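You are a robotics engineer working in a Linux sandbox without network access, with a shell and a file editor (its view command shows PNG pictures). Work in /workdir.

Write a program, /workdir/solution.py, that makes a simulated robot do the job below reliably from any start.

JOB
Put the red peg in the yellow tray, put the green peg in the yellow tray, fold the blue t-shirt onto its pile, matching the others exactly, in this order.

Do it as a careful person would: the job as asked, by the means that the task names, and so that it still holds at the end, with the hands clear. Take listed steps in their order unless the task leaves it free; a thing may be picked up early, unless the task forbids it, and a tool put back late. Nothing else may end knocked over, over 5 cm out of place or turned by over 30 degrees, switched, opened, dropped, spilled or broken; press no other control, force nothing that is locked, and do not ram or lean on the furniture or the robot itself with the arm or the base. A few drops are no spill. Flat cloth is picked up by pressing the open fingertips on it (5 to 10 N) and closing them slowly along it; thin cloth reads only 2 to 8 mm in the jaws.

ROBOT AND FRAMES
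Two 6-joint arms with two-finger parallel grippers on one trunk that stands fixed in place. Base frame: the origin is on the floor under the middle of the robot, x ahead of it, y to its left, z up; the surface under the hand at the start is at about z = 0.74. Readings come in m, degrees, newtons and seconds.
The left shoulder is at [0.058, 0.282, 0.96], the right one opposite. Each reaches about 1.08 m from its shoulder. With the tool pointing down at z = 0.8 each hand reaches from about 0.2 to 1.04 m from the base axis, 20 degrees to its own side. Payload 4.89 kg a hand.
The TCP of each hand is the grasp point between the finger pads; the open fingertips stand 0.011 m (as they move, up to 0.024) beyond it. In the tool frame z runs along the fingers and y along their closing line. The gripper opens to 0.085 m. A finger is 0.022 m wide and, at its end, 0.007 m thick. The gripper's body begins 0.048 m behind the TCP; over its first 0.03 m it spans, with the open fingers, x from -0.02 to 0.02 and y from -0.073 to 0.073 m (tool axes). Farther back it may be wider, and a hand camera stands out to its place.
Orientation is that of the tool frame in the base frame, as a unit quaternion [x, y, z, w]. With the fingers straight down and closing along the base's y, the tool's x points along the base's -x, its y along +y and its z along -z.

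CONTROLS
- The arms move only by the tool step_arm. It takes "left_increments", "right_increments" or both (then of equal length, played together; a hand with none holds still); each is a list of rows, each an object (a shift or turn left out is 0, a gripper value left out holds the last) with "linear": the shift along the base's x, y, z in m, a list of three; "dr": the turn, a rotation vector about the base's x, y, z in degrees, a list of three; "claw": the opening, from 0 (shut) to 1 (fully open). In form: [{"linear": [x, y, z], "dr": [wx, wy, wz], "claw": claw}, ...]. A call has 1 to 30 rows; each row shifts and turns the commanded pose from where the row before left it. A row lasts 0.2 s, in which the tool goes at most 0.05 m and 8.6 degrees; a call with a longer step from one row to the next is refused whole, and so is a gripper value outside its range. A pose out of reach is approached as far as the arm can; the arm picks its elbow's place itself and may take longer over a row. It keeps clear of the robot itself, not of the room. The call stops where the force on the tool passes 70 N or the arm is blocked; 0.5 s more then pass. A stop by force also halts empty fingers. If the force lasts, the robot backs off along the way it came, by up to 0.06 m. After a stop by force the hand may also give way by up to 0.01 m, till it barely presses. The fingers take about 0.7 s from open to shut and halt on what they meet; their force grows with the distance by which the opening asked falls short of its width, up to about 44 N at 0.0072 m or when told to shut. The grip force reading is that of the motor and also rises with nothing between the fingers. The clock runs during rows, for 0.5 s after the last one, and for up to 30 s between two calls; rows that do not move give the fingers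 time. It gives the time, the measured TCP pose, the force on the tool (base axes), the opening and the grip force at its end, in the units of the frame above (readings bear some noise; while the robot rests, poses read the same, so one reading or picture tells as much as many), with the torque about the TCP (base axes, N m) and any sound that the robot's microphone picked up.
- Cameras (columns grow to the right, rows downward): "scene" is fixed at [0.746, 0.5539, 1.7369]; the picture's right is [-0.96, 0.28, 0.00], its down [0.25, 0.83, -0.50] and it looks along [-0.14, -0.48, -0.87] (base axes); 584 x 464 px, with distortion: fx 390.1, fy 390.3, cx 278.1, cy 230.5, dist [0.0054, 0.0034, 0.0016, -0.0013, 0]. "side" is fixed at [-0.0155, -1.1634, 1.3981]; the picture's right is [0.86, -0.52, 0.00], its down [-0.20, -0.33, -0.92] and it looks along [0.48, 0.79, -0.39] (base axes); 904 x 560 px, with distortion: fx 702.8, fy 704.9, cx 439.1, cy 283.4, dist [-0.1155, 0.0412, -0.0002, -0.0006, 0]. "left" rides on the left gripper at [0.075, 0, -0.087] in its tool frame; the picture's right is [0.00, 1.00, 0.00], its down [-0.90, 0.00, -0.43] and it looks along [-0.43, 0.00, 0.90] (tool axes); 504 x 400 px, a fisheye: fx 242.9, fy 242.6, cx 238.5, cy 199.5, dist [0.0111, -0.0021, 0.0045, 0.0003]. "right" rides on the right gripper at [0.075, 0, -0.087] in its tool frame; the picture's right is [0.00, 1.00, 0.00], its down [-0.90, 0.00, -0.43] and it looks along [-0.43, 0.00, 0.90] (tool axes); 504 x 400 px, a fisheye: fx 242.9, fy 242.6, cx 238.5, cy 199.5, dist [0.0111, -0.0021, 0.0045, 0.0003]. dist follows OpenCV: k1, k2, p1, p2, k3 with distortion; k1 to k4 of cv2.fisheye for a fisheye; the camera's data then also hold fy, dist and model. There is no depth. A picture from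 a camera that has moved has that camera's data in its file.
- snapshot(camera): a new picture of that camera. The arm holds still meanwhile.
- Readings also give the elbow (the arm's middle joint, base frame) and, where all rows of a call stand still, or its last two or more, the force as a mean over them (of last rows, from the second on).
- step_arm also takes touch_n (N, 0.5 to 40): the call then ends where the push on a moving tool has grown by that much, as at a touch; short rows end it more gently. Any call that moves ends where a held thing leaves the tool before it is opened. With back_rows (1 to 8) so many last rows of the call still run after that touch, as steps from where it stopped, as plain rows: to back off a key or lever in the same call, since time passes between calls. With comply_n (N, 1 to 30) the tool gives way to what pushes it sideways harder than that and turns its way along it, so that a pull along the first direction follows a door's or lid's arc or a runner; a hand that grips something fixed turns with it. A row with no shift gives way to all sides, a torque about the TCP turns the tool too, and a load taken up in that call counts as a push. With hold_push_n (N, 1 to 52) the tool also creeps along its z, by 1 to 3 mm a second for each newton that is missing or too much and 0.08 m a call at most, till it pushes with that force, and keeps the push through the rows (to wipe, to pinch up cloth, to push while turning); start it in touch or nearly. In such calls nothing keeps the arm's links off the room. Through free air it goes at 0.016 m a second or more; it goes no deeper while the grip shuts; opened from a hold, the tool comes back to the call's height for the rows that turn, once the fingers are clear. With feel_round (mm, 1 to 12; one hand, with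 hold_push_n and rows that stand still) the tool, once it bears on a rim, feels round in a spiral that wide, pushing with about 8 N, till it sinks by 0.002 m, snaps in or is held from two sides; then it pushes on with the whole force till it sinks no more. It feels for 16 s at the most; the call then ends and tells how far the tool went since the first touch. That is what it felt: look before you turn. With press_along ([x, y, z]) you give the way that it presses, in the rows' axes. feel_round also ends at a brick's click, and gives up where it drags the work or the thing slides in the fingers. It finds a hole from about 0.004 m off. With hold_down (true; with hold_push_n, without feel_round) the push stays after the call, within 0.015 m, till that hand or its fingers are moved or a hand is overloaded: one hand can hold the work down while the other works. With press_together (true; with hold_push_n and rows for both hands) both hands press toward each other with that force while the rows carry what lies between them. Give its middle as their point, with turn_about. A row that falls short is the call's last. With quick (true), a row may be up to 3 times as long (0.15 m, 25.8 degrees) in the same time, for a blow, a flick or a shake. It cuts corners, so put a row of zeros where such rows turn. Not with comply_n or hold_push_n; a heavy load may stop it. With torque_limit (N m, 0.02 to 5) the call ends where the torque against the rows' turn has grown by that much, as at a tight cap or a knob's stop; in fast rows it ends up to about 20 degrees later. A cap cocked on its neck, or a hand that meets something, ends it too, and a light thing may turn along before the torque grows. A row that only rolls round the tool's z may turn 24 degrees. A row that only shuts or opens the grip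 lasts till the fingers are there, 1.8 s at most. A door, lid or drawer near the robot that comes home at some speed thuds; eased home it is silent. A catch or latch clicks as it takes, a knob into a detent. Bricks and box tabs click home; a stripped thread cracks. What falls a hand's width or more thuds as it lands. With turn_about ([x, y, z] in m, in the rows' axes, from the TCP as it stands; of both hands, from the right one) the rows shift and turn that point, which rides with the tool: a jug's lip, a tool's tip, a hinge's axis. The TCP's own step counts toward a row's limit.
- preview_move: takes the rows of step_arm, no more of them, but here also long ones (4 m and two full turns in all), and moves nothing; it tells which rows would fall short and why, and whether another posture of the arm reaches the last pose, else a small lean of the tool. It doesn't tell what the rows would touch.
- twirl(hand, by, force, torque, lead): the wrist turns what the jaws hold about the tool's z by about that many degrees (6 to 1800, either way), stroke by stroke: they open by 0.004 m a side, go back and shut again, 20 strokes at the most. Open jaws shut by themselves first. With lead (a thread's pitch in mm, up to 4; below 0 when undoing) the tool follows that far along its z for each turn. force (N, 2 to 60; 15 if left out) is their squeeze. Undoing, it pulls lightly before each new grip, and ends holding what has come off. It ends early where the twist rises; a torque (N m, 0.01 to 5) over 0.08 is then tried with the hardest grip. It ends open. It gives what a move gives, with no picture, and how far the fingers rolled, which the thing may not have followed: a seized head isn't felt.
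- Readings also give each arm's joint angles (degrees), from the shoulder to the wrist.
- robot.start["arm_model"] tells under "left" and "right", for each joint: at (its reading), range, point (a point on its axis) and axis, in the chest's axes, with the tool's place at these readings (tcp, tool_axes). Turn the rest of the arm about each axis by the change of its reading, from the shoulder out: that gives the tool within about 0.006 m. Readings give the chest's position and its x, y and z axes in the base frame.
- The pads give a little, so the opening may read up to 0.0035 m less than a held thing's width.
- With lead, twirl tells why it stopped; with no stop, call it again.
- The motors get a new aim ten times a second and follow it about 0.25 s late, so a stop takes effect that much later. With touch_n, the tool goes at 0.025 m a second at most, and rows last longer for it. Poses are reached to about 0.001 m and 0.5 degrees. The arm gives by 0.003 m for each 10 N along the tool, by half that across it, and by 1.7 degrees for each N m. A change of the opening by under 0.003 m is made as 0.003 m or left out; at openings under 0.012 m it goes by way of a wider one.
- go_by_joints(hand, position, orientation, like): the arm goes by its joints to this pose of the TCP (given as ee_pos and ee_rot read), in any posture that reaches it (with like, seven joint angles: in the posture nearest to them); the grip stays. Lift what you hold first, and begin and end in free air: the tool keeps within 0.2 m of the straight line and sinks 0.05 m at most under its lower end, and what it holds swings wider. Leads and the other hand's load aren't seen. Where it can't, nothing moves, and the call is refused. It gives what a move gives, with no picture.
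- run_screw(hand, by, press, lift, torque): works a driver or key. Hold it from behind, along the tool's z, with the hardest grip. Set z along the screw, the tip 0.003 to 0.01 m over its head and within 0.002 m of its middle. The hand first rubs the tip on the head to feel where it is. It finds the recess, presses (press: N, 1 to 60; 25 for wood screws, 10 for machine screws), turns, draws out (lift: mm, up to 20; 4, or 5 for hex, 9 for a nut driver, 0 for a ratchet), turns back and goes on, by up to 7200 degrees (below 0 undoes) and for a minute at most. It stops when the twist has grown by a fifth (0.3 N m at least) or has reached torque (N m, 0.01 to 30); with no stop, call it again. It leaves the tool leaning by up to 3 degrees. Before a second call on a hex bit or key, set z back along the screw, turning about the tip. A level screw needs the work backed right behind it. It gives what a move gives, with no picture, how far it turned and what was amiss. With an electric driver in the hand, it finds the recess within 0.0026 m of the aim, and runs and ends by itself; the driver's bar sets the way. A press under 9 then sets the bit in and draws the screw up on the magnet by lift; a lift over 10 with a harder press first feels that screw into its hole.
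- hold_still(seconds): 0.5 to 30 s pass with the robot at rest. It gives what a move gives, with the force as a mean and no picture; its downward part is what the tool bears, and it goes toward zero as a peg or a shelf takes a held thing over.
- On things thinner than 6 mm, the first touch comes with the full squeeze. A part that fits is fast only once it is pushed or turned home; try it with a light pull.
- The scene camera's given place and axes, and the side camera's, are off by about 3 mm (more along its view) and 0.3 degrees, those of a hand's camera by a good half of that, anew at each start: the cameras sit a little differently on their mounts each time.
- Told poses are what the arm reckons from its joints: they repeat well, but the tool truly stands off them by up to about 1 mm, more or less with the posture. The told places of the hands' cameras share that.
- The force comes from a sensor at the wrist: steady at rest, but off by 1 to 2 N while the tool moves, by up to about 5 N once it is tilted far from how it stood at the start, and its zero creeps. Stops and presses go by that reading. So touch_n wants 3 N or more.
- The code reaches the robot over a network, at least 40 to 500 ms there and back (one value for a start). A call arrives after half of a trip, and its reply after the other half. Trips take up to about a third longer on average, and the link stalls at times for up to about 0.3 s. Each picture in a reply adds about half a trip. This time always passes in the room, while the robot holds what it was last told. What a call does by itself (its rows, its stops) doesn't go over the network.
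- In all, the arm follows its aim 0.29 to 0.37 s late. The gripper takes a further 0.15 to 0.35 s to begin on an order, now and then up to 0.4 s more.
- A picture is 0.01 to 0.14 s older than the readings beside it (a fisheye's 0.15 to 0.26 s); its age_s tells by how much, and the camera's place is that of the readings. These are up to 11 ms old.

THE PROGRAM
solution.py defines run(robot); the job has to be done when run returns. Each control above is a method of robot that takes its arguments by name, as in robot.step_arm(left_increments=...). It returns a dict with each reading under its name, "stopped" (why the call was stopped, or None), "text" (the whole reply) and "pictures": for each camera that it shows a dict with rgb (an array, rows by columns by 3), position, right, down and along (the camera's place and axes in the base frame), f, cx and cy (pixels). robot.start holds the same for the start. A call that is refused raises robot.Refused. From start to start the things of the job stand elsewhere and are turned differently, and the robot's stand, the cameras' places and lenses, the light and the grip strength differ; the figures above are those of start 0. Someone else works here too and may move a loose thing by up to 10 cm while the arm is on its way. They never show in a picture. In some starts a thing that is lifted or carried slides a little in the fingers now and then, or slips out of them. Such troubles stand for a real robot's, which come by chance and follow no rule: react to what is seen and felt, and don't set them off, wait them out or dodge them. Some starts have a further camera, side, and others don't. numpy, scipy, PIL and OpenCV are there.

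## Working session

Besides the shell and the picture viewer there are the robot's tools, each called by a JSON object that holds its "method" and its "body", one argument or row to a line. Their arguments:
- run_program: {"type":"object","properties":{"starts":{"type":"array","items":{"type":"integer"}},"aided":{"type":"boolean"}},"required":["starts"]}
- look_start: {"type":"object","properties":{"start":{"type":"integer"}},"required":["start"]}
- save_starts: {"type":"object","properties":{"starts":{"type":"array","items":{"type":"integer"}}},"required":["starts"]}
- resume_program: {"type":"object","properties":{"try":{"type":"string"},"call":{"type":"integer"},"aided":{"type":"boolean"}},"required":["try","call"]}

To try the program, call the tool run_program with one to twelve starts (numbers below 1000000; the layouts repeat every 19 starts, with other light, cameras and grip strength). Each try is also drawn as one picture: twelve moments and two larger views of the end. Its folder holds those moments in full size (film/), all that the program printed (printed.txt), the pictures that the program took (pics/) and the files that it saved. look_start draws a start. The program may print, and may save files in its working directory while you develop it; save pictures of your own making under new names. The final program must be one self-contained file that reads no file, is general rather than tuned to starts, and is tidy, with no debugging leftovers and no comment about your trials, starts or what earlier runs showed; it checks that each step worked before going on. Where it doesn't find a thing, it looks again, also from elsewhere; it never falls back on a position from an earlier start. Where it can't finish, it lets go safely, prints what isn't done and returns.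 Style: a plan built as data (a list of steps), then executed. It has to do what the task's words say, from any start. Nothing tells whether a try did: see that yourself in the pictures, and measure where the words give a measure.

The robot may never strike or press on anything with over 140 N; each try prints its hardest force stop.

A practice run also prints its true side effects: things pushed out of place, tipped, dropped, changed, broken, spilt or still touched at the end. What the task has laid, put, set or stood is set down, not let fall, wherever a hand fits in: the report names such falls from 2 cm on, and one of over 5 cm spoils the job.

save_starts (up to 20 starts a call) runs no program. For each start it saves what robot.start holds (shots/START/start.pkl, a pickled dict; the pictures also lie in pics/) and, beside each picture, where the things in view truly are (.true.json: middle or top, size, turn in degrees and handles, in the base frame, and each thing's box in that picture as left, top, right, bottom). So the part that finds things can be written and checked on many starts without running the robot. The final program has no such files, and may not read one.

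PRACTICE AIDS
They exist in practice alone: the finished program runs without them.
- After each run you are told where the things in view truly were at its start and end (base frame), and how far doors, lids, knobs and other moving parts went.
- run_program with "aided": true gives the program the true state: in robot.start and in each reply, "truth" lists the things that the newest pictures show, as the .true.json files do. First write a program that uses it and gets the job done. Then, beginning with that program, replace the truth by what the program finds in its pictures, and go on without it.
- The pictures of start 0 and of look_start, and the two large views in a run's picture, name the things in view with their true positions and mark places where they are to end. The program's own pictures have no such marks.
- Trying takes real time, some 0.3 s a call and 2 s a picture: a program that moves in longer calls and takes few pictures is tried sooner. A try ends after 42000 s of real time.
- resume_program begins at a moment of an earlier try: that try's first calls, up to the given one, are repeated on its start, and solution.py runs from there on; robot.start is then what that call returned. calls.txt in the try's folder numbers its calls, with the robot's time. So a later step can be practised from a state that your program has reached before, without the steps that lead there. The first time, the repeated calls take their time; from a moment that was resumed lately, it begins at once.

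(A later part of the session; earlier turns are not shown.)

View /tmp/a.png

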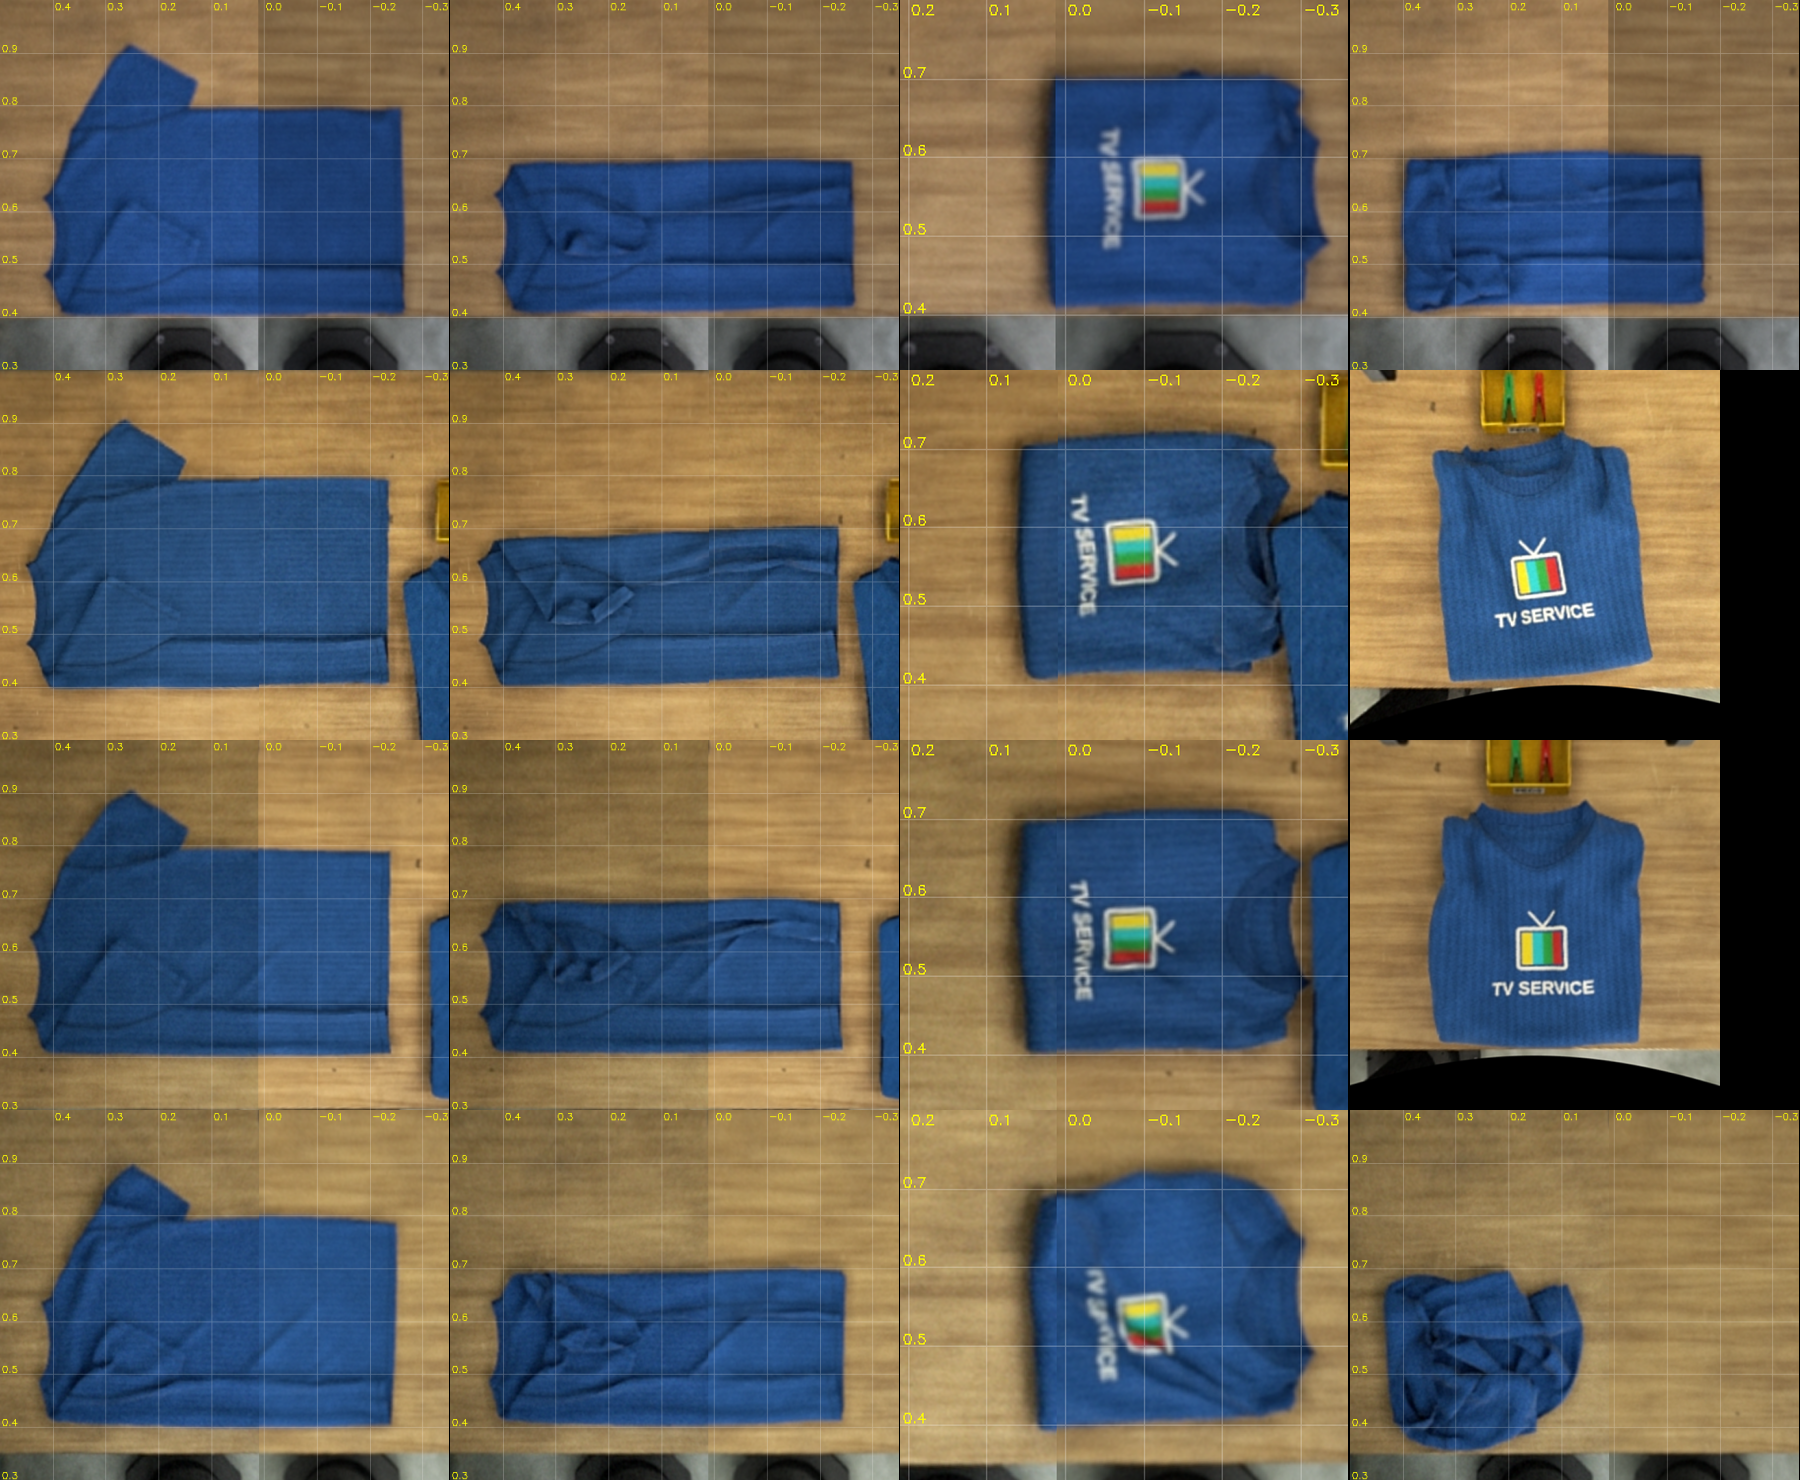

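```bash
cd /workdir; ls; ls dev; wc -l dev/p*.py
```

```text
dev
pics
runs
shots
solution.py
start0
tmp
air.sh
build.sh
dry.py
e1.py
e10.py
e11.py
e12.py
e13.py
e14.py
e15.py
e16.py
e2.py
e3.py
e3_full.py
e4.py
e5.py
e6.py
e7.py
e8.py
e9.py
e_pegs.py
etmp.py
geo.py
kin.py
lib0.py
montage0.py
offline.py
p0_dev.py
p1_base.py
p2_see.py
p2b_shape.py
p3_pegs.py
p3_pegs_020.txt
p4_shirt.py
p4_shirt_010.txt
p4_shirt_011.txt
p4_shirt_012.txt
p4_shirt_013.txt
p4_shirt_015.txt
p4_shirt_017.txt
p4_shirt_018.txt
p4_shirt_020.txt
p5_plan.py
sheet.py
show.py
stages.py
t1.py
t2.py
v1.py
v2.py
v3.py
vv.py
   36 dev/p0_dev.py
  180 dev/p1_base.py
  147 dev/p2_see.py
   84 dev/p2b_shape.py
  234 dev/p3_pegs.py
  549 dev/p4_shirt.py
   64 dev/p5_plan.py
 1294 total
```

```bash
cd /workdir/dev; cat p4_shirt.py
```

```text
# ---------------------------------------------------------------- handling cloth

FINGERTIP = 0.0225  # how far the half open fingertips stand beyond the TCP
PRESS, STIFFNESS = 6.0, 3300.0  # the force of the fingertips on the cloth, and how the arm gives
FIRM = 10.0  # the least squeeze in which cloth does not slide
PINCH = 0.045  # the opening from which a ridge of cloth is raised
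NEARLY_SHUT = 0.009
INSET = 0.01 + PINCH / 2  # how far from an edge both fingertips stand on the cloth


def hold(hand, tip, yaw, lean=0.0, toward=0.0, spare=0.022):
    """The aim that puts the fingertips at tip, leaning as asked or as the reach demands."""
    rot = leaned(hand, tip, yaw, lean, toward, spare, FINGERTIP) or tool(yaw, *longest_lean(hand, tip))
    return Aim(tip - FINGERTIP * rot.apply([0, 0, 1]), rot)


def angles_of(rot):
    """The yaw, the lean and the heading of the lean of a tool orientation."""
    fingers = rot.apply([0, 0, 1])
    lean, toward = heading_of((-fingers[2], length(fingers[:2]))), heading_of(fingers)
    return -(tool(0, lean, toward).inv() * rot).as_rotvec(degrees=True)[2], lean, toward


def fingertips(arms, hand):
    return arms.pos[hand] + FINGERTIP * arms.rot[hand].apply([0, 0, 1])


def tip_reach(gap):
    """How far the fingertips stand beyond the TCP at this opening."""
    return TIPS - 0.0575 + np.sqrt(0.0575 ** 2 - (gap / 2 - 0.006) ** 2)


def pressing(point, yaw, gap, lean, rake, height):
    """The aim with fingertips at a point, leaned along the heading yaw and raked across it."""
    tilt = lean * way(yaw) + rake * way(yaw + 90)
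    rot = tool(yaw, length(tilt), heading_of(tilt))
    tip = at(point, TABLE + height + 0.0105 * np.sin(np.radians(abs(lean))))
    return Aim(tip - tip_reach(gap) * rot.apply([0, 0, 1]), rot, claw(gap))


def first_reached(hand, paths):
    for path in paths:
        if all(reaches(hand, aim.pos, aim.rot, 0.015) for aim in path):
            log("   grip", hand, path[0].pos.round(3), np.round(angles_of(path[0].rot)))  # dev
            return path
    raise Unfinished("the shirt lies out of reach")


def pinch(hand, point, yaw):
    """Aims that raise a ridge along the heading yaw, the hand as upright as its reach allows."""
    tilts = sorted(((lean, rake) for lean in range(-24, 25, 4) for rake in range(-8, 9, 4)),
                   key=lambda tilt: abs(tilt[0]) + 4 * abs(tilt[1]))
    return first_reached(hand, ([pressing(point, yaw, gap, *tilt, 0.0) for gap in (PINCH, NEARLY_SHUT)]
                                for tilt in tilts))


def scoop(hand, edge, yaw, opening, thickness):
    """Aims that keep the inner fingertip pressed on the cloth while the outer one closes in along the table.

    The frame edge lies where the outer fingertip starts and points away from the cloth.
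    """
    inward = np.sign(wrap(yaw - edge.heading))

    def aim(gap, lean):
        rake = min(np.arcsin(thickness / (gap + 0.007)), np.radians(18))
        return pressing(edge.point(gap / 2 - opening), yaw, gap, lean, inward * np.degrees(rake),
                        thickness - gap / 2 * np.sin(rake) - 0.002)

    def path(lean):
        aims = [aim(gap, lean) for gap in np.linspace(opening, 0.015, 4)]
        return aims + [aims[-1]._replace(claw=claw(NEARLY_SHUT))]

    return first_reached(hand, map(path, sorted(range(-24, 25, 4), key=abs)))


def squeezing(pos, pause):
    """Aims that halt the fingers at an opening before they shut: cloth met in full swing is held only softly."""
    eased = pos + [0, 0, 0.0012]
    return [Aim(eased, claw=claw(pause)), Aim(pos), Aim(eased), Aim(pos, claw=0.0), Aim(eased), Aim(pos)]


def take_cloth(job, **paths):
    """Press the open fingertips on the cloth and close them along it until they hold it firmly."""
    arms = job.arms

    def over(rise):
        return {hand: path[0]._replace(pos=path[0].pos + [0, 0, rise]) for hand, path in paths.items()}

    carry(job, over(0.08), over(0.04))
    free = {hand: arms.force(hand)[2] for hand in paths}
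    carry(job, over(0.014), over(0.005), over(0.0))
    for hand, path in paths.items():
        sink = np.clip((PRESS + free[hand] - arms.force(hand)[2]) / STIFFNESS, -0.002, 0.003)
        paths[hand] = [aim._replace(pos=aim.pos - [0, 0, sink]) for aim in path]
    arms.move({hand: path + squeezing(path[-1].pos, NEARLY_SHUT) for hand, path in paths.items()}, 0.007)
    for slack in (0.0015, 0.004, 0.0015):
        weak = [hand for hand in paths if arms.squeeze(hand) < FIRM]
        if weak:
            arms.move({hand: squeezing(paths[hand][-1].pos, arms.width(hand) + slack) for hand in weak})
    expect(all(0.0015 < arms.width(hand) < 0.025 for hand in paths), "the fingers did not get hold of the shirt")


def pull_taut(job, most):
    """Draw the right hand away from the left until the cloth pulls. Gives the spacing of the fingertips."""
    arms = job.arms

    def span():
        return (fingertips(arms, "right") - fingertips(arms, "left"))[:2]

    away = max(most / length(span()) - 1, 0) * span()
    arms.go("right", Aim(arms.pos["right"] + at(away, 0)), step=0.004, touch_n=3)
    log("   taut", round(length(span()), 3), "of", round(most, 3))  # dev
    return length(span()) - 0.003


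def release(job, *hands, opening=0.04):
    arms = job.arms
    paths = {}
    for hand in hands:
        back = arms.pos[hand] - 0.035 * arms.rot[hand].apply([0, 0, 1])
        inward = 0.02 * way(heading_of(arm_base(hand) - back)) * (length((arm_base(hand) - back)[:2]) > 0.7)
        paths[hand] = [Aim(claw=claw(opening)), Aim(back), Aim(back + at(inward, 0.035))]
    arms.move(paths)


def carry(job, *stations, step=ROW_SHIFT):
    """Take the held cloth through stations, each of which gives an aim for the hands that hold it."""
    arms = job.arms
    arms.move({hand: [station[hand] for station in stations] for hand in stations[0]}, step, **({"quick": True} if step > 0.05 else {}))
    expect(not arms.reading["stopped"] and arms.missed < 0.04, "the arms did not get where they had to")


def swing(job, goal, yaws, count=5):
    """Stations on the way to goal, between which the line through both hands turns evenly."""
    start = [fingertips(job.arms, hand) for hand in HANDS]
    end = [goal[hand].pos + FINGERTIP * goal[hand].rot.apply([0, 0, 1]) for hand in HANDS]
    first, last = (heading_of(right - left) for left, right in (start, end))
    stations = []
    for share in np.arange(1, count) / count:
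        left, right = np.add(start, share * np.subtract(end, start))
        spacing = np.interp(share, (0, 1), [length((right - left)[:2]) for left, right in (start, end)])
        half = spacing / 2 * way(first + share * wrap(last - first))
        middle = (left + right)[:2] / 2
        stations.append({hand: hold(hand, at(middle + sign * half, tip[2]), np.interp(share, (0, 1), yaws))
                         for hand, sign, tip in zip(HANDS, (-1, 1), (left, right))})
    return stations + [goal]


def loose_shirt(job, top):
    x, y = top.xy[..., 0], top.xy[..., 1]
    on_table = (x > job.table.near - 0.06) & (x < job.table.far) & (y < job.table.left)
    parts = top.patches(top.cloth & on_table & ~job.pile.holds(top.xy, 0.015), 0.02)
    return Shape(top, parts[0]) if parts else None


def look_at_shirt(job):
    job.shirt = search(job, "the shirt", lambda top: loose_shirt(job, top), first=(0.03, 0.05))
    peek(job, "side")  # dev
    return job.shirt


# ---------------------------------------------------------------- spreading the shirt

ALONG = range(60, 121, 4)  # headings of a shirt that lies along the front edge with its collar to the left


def neck_y(job):
    """Where the neckline lies while the shirt is folded along the table's front edge."""
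    return float(np.clip(job.pile.origin[1] + 0.88, 0.415, 0.45))


def hang_and_lay(job, yaw, left_y, spacing, drop, end_x, end_lean=0.0, slack=0.0):
    """Hang the shirt from both hands over the back of the table and lay it down toward the robot."""
    def station(x, z, lean):
        return {hand: hold(hand, at((x, y), z), 90, lean, 0) for hand, y in zip(HANDS, (left_y, left_y - spacing))}

    start_x = min(end_x + drop + 0.04, job.table.far - 0.07, 1.02)
    low = TABLE + 0.008 + 0.022 * np.sin(np.radians(end_lean))
    carry(job, *swing(job, station(start_x, TABLE + drop + 0.01, 15), (yaw, 90)))
    if slack:
        spacing = pull_taut(job, spacing + slack)
    peek(job, "scene")  # dev
    carry(job, *[station(start_x, TABLE + drop + 0.01, 15)] * 2, station(start_x - 0.075, TABLE + drop - 0.07, 15),
          station((start_x + end_x) / 2 - 0.03, TABLE + 0.43 * drop, end_lean),
          station(end_x + 0.03, low + 0.02, end_lean), station(end_x, low, end_lean), step=0.04)
    release(job, *HANDS)


def lay_flat(job, yaw, spacing):
    """Hang the shirt by one side, held at the shoulder and at the hem, and lay it along the front edge."""
    hang_and_lay(job, yaw, neck_y(job) - 0.075, spacing, 0.56, max(job.table.near, 0.37), slack=0.06)


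def open_heap(job):
    """Lift the heap by its shoulders, then take one side of the shirt by both ends and lay it flat."""
    arms = job.arms
    neck, fit = job.shirt.collar(TO_CUFF, TO_CUFF)
    log("   heap", neck.origin.round(3), round(neck.heading, 1), round(fit, 2))  # dev
    expect(fit > 0.35, "cannot make out the shoulders of the shirt")
    take_cloth(job, left=pinch("left", neck.point(-0.068, 0.215), neck.heading),
               right=pinch("right", neck.point(-0.035, -0.143), neck.heading))

    lane = Frame((max(job.table.near + 0.06, 0.36), max(0.12, job.pile.origin[1] + 0.63)), 6)
    run = max(min(job.table.near + 0.53, 0.96) - lane.origin[0], 0.46)

    def shoulders(along, z):
        tips = at(lane.point(along), z - 0.03), at(lane.point(along + 0.01, PINCH - 0.35), z)
        return {hand: hold(hand, tip, lane.heading, 20, lane.heading) for hand, tip in zip(HANDS, tips)}

    raised = {hand: Aim(arms.pos[hand] + at(-0.08 * way(neck.heading), 0.2)) for hand in HANDS}
    carry(job, raised, *[shoulders(0.0, 1.4)] * 3, shoulders(0.08, 1.395), shoulders(run, 1.0))
    release(job, "right")
    arms.go("right", Aim(at(lane.point(0.12, -0.16), 1.08), tool(), 1.0))
    top = Top([arms.picture("right")], TABLE + 0.003)
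    if "DRY" in globals(): top = DRY_TOP(job, [lane.point(0.02, 0.02), lane.point(0.02, -0.45), lane.point(0.4, -0.45), lane.point(0.4, 0.02)])  # dev
    peek(job, "side")  # dev
    lower_part = loose_shirt(job, top)
    expect(lower_part, "cannot see the hem")
    corner = Frame(lower_part.farthest(lane.heading + 140), lane.heading)
    take_cloth(job, right=pinch("right", corner.point(0.025, -INSET), lane.heading))
    lay_flat(job, lane.heading, 0.54)


def turn_over(job):
    """Pinch the far edge at both ends and lay the shirt on its other face, so that its folds fall open."""
    shirt = job.shirt
    side = shirt.side(Frame(shirt.farthest(90), 90), -0.6, -0.34, -1)
    hem, shoulder = shirt.ends(side, INSET)
    log("   turn over", side.origin.round(3), round(side.heading, 1), hem, shoulder)  # dev
    take_cloth(job, left=pinch("left", side.point(shoulder - 0.03, INSET), side.heading),
               right=pinch("right", side.point(hem + 0.025, INSET), side.heading))
    lay_flat(job, side.heading, shoulder - hem - 0.075)


def unfold(job):
    """Pinch the shoulders of the folded shirt and turn its upper half back."""
    shirt, bundle = see_bundle(job)
    grips = {hand: (shirt.ends(bundle, side)[1] - 0.02, side) for hand, side in zip(HANDS, (0.105, -0.105))}
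    take_cloth(job, **{hand: pinch(hand, bundle.point(*grip), bundle.heading) for hand, grip in grips.items()})

    def station(share, height):
        return {hand: hold(hand, at(bundle.point(share * along, side), TABLE + 0.02 + height * along),
                           bundle.heading, 15, bundle.heading - np.sign(side) * 90)
                for hand, (along, side) in grips.items()}

    carry(job, station(0.8, 0.4), station(0.2, 0.9), station(-0.3, 0.85), station(-0.85, 0.3), station(-1.1, 0.0))
    release(job, *HANDS)


def spread_shirt(job):
    """Open the shirt out in the way that suits how it lies."""
    shirt = look_at_shirt(job)
    log("   spread", round(shirt.area, 3), np.ptp(shirt.outline[:, 1]).round(3))  # dev
    if np.ptp(shirt.outline[:, 1]) > 0.62:
        turn_over(job)
    elif job.hem and shirt.area < 0.125:
        unfold(job)
    else:
        open_heap(job)


# ---------------------------------------------------------------- folding

HALF_WIDTH = 0.14  # of the folded shirt
ROLL = 0.004  # how much more cloth a rounded fold takes than shows from above
RIDGE = 0.012  # how far outside the line on which it is pinched a fold has to be
NEAR_END, FAR_END = -0.177, 0.183  # from the middle of the pile to where the fold and the tips of the collar belong
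UPPER_HALF = FAR_END - NEAR_END
HALF_FOLD = 0.025  # how much cloth the half fold takes up in its bend
PRINT = np.array([-0.216, 0.005])  # from the neckline


def print_on(top, mask):
    marks = [top.xy[printed].mean(axis=0) for printed in top.prints() if mask[printed].mean() > 0.9]
    if "DRY" in globals(): return DRY_PRINT()  # dev
    return marks[0] if marks else None


def check_flat(job):
    """The shirt has to lie open and face up. Finds both ends of the far fold line."""
    shirt = look_at_shirt(job)
    neck, fit = shirt.collar(TO_FOLD, TO_SHOULDER, ALONG)
    side = shirt.side(neck, -0.6, -0.32, -1)
    flap = HALF_BODY - HALF_WIDTH - RIDGE
    hem = shirt.ends(side, flap)[0]
    job.grips = neck.point(-0.038, -HALF_WIDTH - RIDGE), side.point(hem + 0.025, flap)
    log("   flat", neck.origin.round(3), round(neck.heading, 1), round(fit, 2), "side", round(side.heading, 1), neck.local(side.point(hem)).round(3), round(shirt.area, 3), print_on(shirt.top, shirt.mask))  # dev
    expect(print_on(shirt.top, shirt.mask) is not None, "the shirt lies face down")
    expect(fit > 0.7 and length(neck.local(side.point(hem)) + (HEM, HALF_BODY)) < 0.065, "the shirt does not lie flat")


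def fold_first_side(job):
    """Pinch the far fold line and turn the shirt over by it, so that this side falls on its back."""
    at_collar, at_hem = job.grips
    yaw = heading_of(at_collar - at_hem)
    take_cloth(job, left=pinch("left", at_collar, yaw), right=pinch("right", at_hem, yaw))
    hang_and_lay(job, yaw, neck_y(job) - 0.038, length(at_collar - at_hem) + 0.033,
                 HALF_WIDTH + HALF_SPAN + 0.02 - PINCH / 2, max(job.table.near + 0.005, 0.405) + PINCH / 2, 12)


def check_first_fold(job):
    """The fold has to run straight beside the collar. Finds the second fold line, its sleeve and its corner."""
    shirt = look_at_shirt(job)
    neck, fit = shirt.collar(TO_FOLD, TO_SHOULDER, ALONG)
    first = shirt.side(neck, -0.6, -0.08, 1)
    fold = Frame(first.point(0, -2 * HALF_WIDTH), first.heading)
    local = fold.local(shirt.points)
    sleeve = local[local[:, 1] < local[:, 1].min() + 0.04 + PINCH / 2].mean(axis=0)
    side = shirt.side(fold, -0.6, -0.32, -1)
    corner = fold.local(side.point(shirt.ends(side, 0.035)[0] + 0.025, 0.002 + PINCH / 2))
    job.frame, job.grips = fold, (sleeve, corner)
    log("   one side", neck.origin.round(3), round(neck.heading, 1), round(fit, 2), "fold", round(first.heading, 1), first.local(neck.origin).round(3), "sleeve", sleeve.round(3), "corner", corner.round(3), round(shirt.area, 3))  # dev
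    expect(fit > 0.75 and abs(first.local(neck.origin)[1] + HALF_WIDTH) < 0.018, "the first fold is out of place")
    expect(length(sleeve - (-0.163, -0.179)) < 0.05 and length(corner - (-0.63, -0.072)) < 0.05,
           "the second side does not lie open")


def fold_second_side(job):
    """Take the far sleeve and the far corner of the hem and lay them over the back."""
    fold, grips = job.frame, dict(zip(HANDS, job.grips))
    take_cloth(job, **{hand: pinch(hand, fold.point(*grip), fold.heading) for hand, grip in grips.items()})

    def station(share, height):
        aims = {}
        for hand, (along, left) in grips.items():
            flap = -left - PINCH / 2
            tip = at(fold.point(along, left + share * (flap - 2 * ROLL - left)), TABLE + 0.02 + height * flap)
            aims[hand] = hold(hand, tip, fold.heading, share * 15, fold.heading - 90)
        return aims

    carry(job, station(0.2, 0.38), station(0.42, 0.8), station(0.6, 0.8), station(0.86, 0.27), station(1.0, 0.0),
          step=0.04)
    release(job, *HANDS)


def check_second_fold(job):
    """The shirt has to be an even strip with the collar in its middle. Finds its middle line."""
    shirt = look_at_shirt(job)
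    neck, fit = shirt.collar(TO_FOLD, TO_FOLD, ALONG)
    job.frame = strip = shirt.middle_line(neck, -0.6, -0.08)
    edges = np.abs([shirt.across(strip, along) for along in np.linspace(-0.6, -0.05, 12)])
    log("   strip", neck.origin.round(3), round(neck.heading, 1), round(fit, 2), round(strip.heading, 1), strip.local(neck.origin).round(3), "edges", edges.T.round(3).tolist())  # dev
    expect(fit > 0.75 and abs(strip.local(neck.origin)[1]) < 0.023 and np.abs(edges - 0.135).max() < 0.022,
           "the second fold is out of place")


def fold_in_half(job):
    """Scoop up both shoulder corners and turn them over onto the hem."""
    shirt, strip = job.shirt, job.frame
    slant, opening = 30, 0.05
    hem = np.mean([shirt.ends(strip, left)[0] for left in (-0.11, 0.0, 0.11)])
    crease = NECK_TIP[0] - UPPER_HALF - HALF_FOLD / 2
    signs = dict(zip(HANDS, (-1, 1)))
    paths, starts = {}, []
    for (hand, sign), side in zip(signs.items(), shirt.across(strip, -0.045)):
        corner = Frame(strip.point(shirt.ends(strip, sign * 0.12)[1] - 0.006, side - sign * 0.002),
                       strip.heading + sign * slant)
        paths[hand] = scoop(hand, Frame(corner.point(0.008), corner.heading), corner.heading - 90, opening, 0.004)
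        starts.append(strip.local(corner.point(0.01 - opening)))
    log("      starts", np.round(starts, 3).tolist(), "hem", round(hem, 3), "crease", round(crease, 3))  # dev
    job.hem = Frame(strip.point(hem), strip.heading)
    job.hem_corners = [strip.point(hem, side) for side in shirt.across(strip, hem + 0.03)]
    take_cloth(job, **paths)
    middle, spread = np.mean(starts, axis=0), starts[1] - starts[0]
    flap = middle[0] - crease

    def station(past, height, turn, ahead=0.0, wider=0.0):
        """The hands this far past the crease, their wrists following the cloth that has turned by so much."""
        aims = {}
        for hand, sign in signs.items():
            tip = strip.point(crease - past + sign * spread[0] / 2 * way(turn)[0],
                              middle[1] + sign * (spread[1] + wider) / 2)
            yaw = strip.heading - 90 + sign * heading_of(way(slant) * (1, way(turn)[0]))
            lean = np.degrees(np.arcsin(way(slant)[1] * way(turn)[1]))
            roll = Rotation.from_euler("x", -ahead * (hand == "right"), degrees=True)
            rot = tool(yaw, lean, yaw + 90 - sign * 90) * roll
            aims[hand] = hold(hand, at(tip, TABLE + 0.02 + height), *angles_of(rot))
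        return aims

    end, wider = flap + 0.005, V["wider5"]
    carry(job, station(0.03 - flap, 0.045, 35, 35), station(0.125 - flap, 0.14, 80, 55),
          station(-0.05, flap - 0.04, 92, 40, V.get("top5", 0.004)), station(0.04, flap - 0.04, 100, 20, V.get("top5", 0.008)),
          station(end - 0.2, 0.25, 110, 10, 0.01), station(end - 0.095, 0.15, 135, 0, 0.75 * wider),
          station(end - 0.012, 0.05, 165, 0, wider), station(end, 0.0, 180, 0, wider), step=V["step5"])
    peek(job, "scene")  # dev
    release(job, *HANDS)


def see_bundle(job):
    """The folded shirt and a frame in the middle of its fold that points to its collar."""
    look_at_shirt(job)
    shirt = loose_shirt(job, Top(job.pictures, TABLE + 0.014))
    if "DRY" in globals(): shirt = job.shirt  # dev
    middle = shirt.middle_line(job.hem, 0.04, 0.24)
    fold = np.mean([shirt.ends(middle, left)[1] for left in (-0.09, 0, 0.09)])
    return shirt, Frame(middle.point(fold), middle.heading - 180)


def check_half_fold(job):
    """The folded shirt has to be square and of the pile's size, with its print in the middle."""
    shirt, bundle = see_bundle(job)
    note(lambda: ("   bundle", bundle.origin.round(3), round(bundle.heading, 1), "hem", bundle.local(job.hem.origin).round(3), "lengths", [round(float(shirt.ends(bundle, s)[1]), 3) for s in (0.12, 0.071, 0, -0.071, -0.12)], "widths", [np.round(shirt.across(bundle, u), 3).tolist() for u in (0.03, 0.1, 0.15, 0.2, 0.25)]))  # dev
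    mark = print_on(Top(job.pictures, TABLE + 0.025), shirt.top.grown(shirt.mask, 0.02))
    expect(mark is not None, "the front of the shirt does not show")
    neck = bundle.local(mark) - PRINT
    log("   neck by print", neck.round(3))  # dev
    job.frame, job.halves = bundle, (bundle.local(job.hem.origin)[0], neck[0] + 0.012)
    job.hem_sides = [bundle.local(corner)[1] for corner in job.hem_corners]
    widest = np.abs([shirt.across(bundle, along) for along in np.linspace(0.03, 0.26, 12)]).max()
    expect(widest < 0.163 and abs(neck[1]) < 0.02 and abs(job.halves[1] - UPPER_HALF) < 0.03,
           "the half fold is not square")


# ---------------------------------------------------------------- onto the pile

def slide_bundle(job):
    """Press on both ends of the fold and slide the folded shirt to where the left hand reaches its open end."""
    bundle = job.frame
    for by in np.arange(0, 0.2, 0.02):
        if reaches("left", at(job.hem.point(0.02 + by, -HALF_WIDTH), TABLE + 0.03), tool(0, 8, bundle.heading)):
            break
    log("   slide", by)  # dev
    if not by:
        return

    def station(back, height):
        return {hand: hold(hand, at(bundle.point(0.05 - back, sign * 0.115), TABLE + height), bundle.heading + 90,
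                           8, bundle.heading - sign * 90)._replace(claw=claw(0.04))
                for hand, sign in zip(HANDS, (1, -1))}

    carry(job, station(0, 0.1), station(0, 0.05))
    carry(job, station(0, 0.0215), station(0, 0.0125), station(0, 0.0085))
    carry(job, station(by + 0.02, 0.0085), station(by + 0.02, 0.07), step=0.025)
    shift = (by + 0.015) * way(job.hem.heading)
    job.hem = Frame(job.hem.origin + shift, job.hem.heading)
    job.hem_corners = job.hem_corners + shift


def push_pile(job, by):
    """Slide the pile this far to the left with the open fingertips of the right hand."""
    pile, sign = job.pile, np.sign(by)
    rot = tool(pile.heading - sign * 90, 35, pile.heading + sign * 90)
    side = pile.point(0, -sign * (pile.size[1] / 2 + 0.009))

    def aim(ahead, height, opening=None):
        return Aim(at(side + [0, ahead], TABLE + 0.0105 + height) - 0.011 * rot.apply([0, 0, 1]), rot, opening)

    job.arms.go("right", aim(-sign * 0.04, 0.16, 1.0), aim(-sign * 0.03, 0.02))
    job.arms.go("right", aim(-sign * 0.025, 0), aim(by, 0), aim(by - sign * 0.03, 0.003), step=0.02)
    job.arms.go("right", aim(by - sign * 0.06, 0.14))
    job.pile = Box(pile.origin + [0, by], pile.heading, pile.size)


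def bring_pile_near(job):
    """Slide the pile to the left if the left hand does not reach where it has to lay the shirt."""
    for by in np.arange(0, 0.3, 0.02):
        shoulder = at(job.pile.point(0.105, 0.095) + [0, by], PILE_TOP + 0.02)
        rot = leaned("left", shoulder, 0, spare=0.01, beyond=FINGERTIP)
        if rot and angles_of(rot)[1] < 55:
            break
    log("   push", by)  # dev
    if by:
        push_pile(job, by + 0.015)


def put_pile_back(job):
    by = (job.pile_home - job.pile.origin)[1]
    if abs(by) > 0.012:
        push_pile(job, by)


def see_pile(job):
    """Find the pile again by its outline or, where the shirt touches it, by its print."""
    pile = job.pile
    top = Top.around(job.pictures, PILE_TOP - 0.012, pile.origin, 0.26, 0.002)
    found = find_pile(top)
    if not found or found.size[1] > pile.size[1] + 0.02:
        top = Top.around(job.pictures, PILE_TOP - 0.003, pile.origin, 0.26, 0.002)
        mark = print_on(top, pile.holds(top.xy, 0.06))
        expect(mark is not None, "cannot see the pile")
        found = Box(mark - (PRINT + (0.158, -0.004)) @ pile.axes, pile.heading, pile.size)
        log("   by print", found)  # dev
        if length(found.origin - pile.origin) < 0.012: found = pile
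    log("   pile", job.pile, "->", found)  # dev
    job.pile = found
    return found


def lay_on_pile(job):
    """Scoop up all layers at both shoulders, lift the folded shirt and lay it on the pile, fold first."""
    shirt, bundle = see_bundle(job)
    pile = job.pile if "DRY" in globals() else see_pile(job)
    lower, upper = job.halves
    drop = min(lower - 0.018, 0.268)
    signs = dict(zip(HANDS, (1, -1)))
    paths, grips = {}, []
    for (hand, sign), side, hem_side in zip(signs.items(), shirt.across(bundle, drop)[::-1], job.hem_sides):
        opening = np.clip(0.048 + sign * (side - hem_side), 0.055, 0.075)
        edge = Frame(bundle.point(drop, side + sign * 0.005), bundle.heading + sign * 90)
        paths[hand] = scoop(hand, edge, bundle.heading, opening, 0.008)
        grips.append(side - sign * (opening - 0.013))
        log("     ", hand, "overhang", round(sign * (side - hem_side), 3), "opening", round(opening, 3))  # dev
    take_cloth(job, **paths)
    middle, spacing = np.mean(grips), grips[0] - grips[1]

    def station(frame, floor, along, height, forward=0.0, inward=15.0):
        aims = {}
        for hand, sign in signs.items():
            tilt = np.array([forward, -sign * inward]) @ frame.axes
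            tip = at(frame.point(along, middle + sign * spacing / 2), floor + height)
            aims[hand] = hold(hand, tip, frame.heading, length(tilt), heading_of(tilt), 0.01)
        return aims

    carry(job, station(bundle, TABLE, drop - 0.015, 0.06), station(bundle, TABLE, drop - 0.09, 0.19),
          station(bundle, TABLE, 0.09, drop + 0.11, 0, 5))
    peek(job, "side")  # dev
    spacing += 0.01
    near = (NEAR_END + FAR_END - np.clip(upper, 0.34, 0.385)) / 2
    end = near + drop
    carry(job, *swing(job, station(pile, PILE_TOP, near - 0.01, drop + 0.05, 0, 5), (bundle.heading, pile.heading)))
    peek(job)  # dev
    carry(job, station(pile, PILE_TOP, near + 0.005, drop - 0.015, 0, 5), station(pile, PILE_TOP, end - 0.12, 0.145, 21),
          station(pile, PILE_TOP, end - 0.025, 0.06, 35), station(pile, PILE_TOP, end, 0.024, 35, 20), step=0.035)
    peek(job)  # dev
    release(job, *HANDS, opening=0.05)


def check_result(job):
    """The shirt has to lie square on its pile, the pile in its place and both pegs in the tray."""
    pile = job.pile
    job.arms.move({"left": [Aim(at((0.55, 0.2), 1.15), tool(), 1.0)],
                   "right": [hover("right", pile.point(0.05), 1.14, pile.heading, 1.0)]})
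    picture = job.arms.picture("right")
    peek(job)  # dev
    if "DRY" in globals(): return  # dev
    top = Top.around([picture], PILE_TOP + 0.012, pile.origin, 0.36, 0.0015)
    parts, mark = top.patches(top.cloth, 0.02), print_on(top, top.cloth)
    expect(parts and mark is not None, "the shirt does not lie face up on its pile")
    stack = Box.around(top.xy[parts[0]], pile.heading)
    note(lambda: ("   on pile", pile, *(f(pile.local(top.xy[parts[0]]), axis=0).round(3) for f in (np.min, np.max)), "neck", (pile.local(mark) - PRINT).round(3), stack, "fill", round(parts[0].sum() * top.cell ** 2 / stack.size.prod(), 3)))  # dev
    expect((stack.size < pile.size + 0.04).all() and length(stack.local(mark) - PRINT - (0.165, 0)) < 0.025,
           "the shirt does not match its pile")
    expect(length(stack.origin - job.pile_home) < 0.04, "the pile is not back in its place")
    top = Top.around([picture], TABLE + TRAY_FLOOR + PEG_MIDDLE, job.tray.origin, 0.15)
    for colour in ("red", "green"):
        peg = find_peg(top, colour, job.table)
        expect(peg and job.tray.holds(peg.origin), f"the {colour} peg is not in the tray")
```

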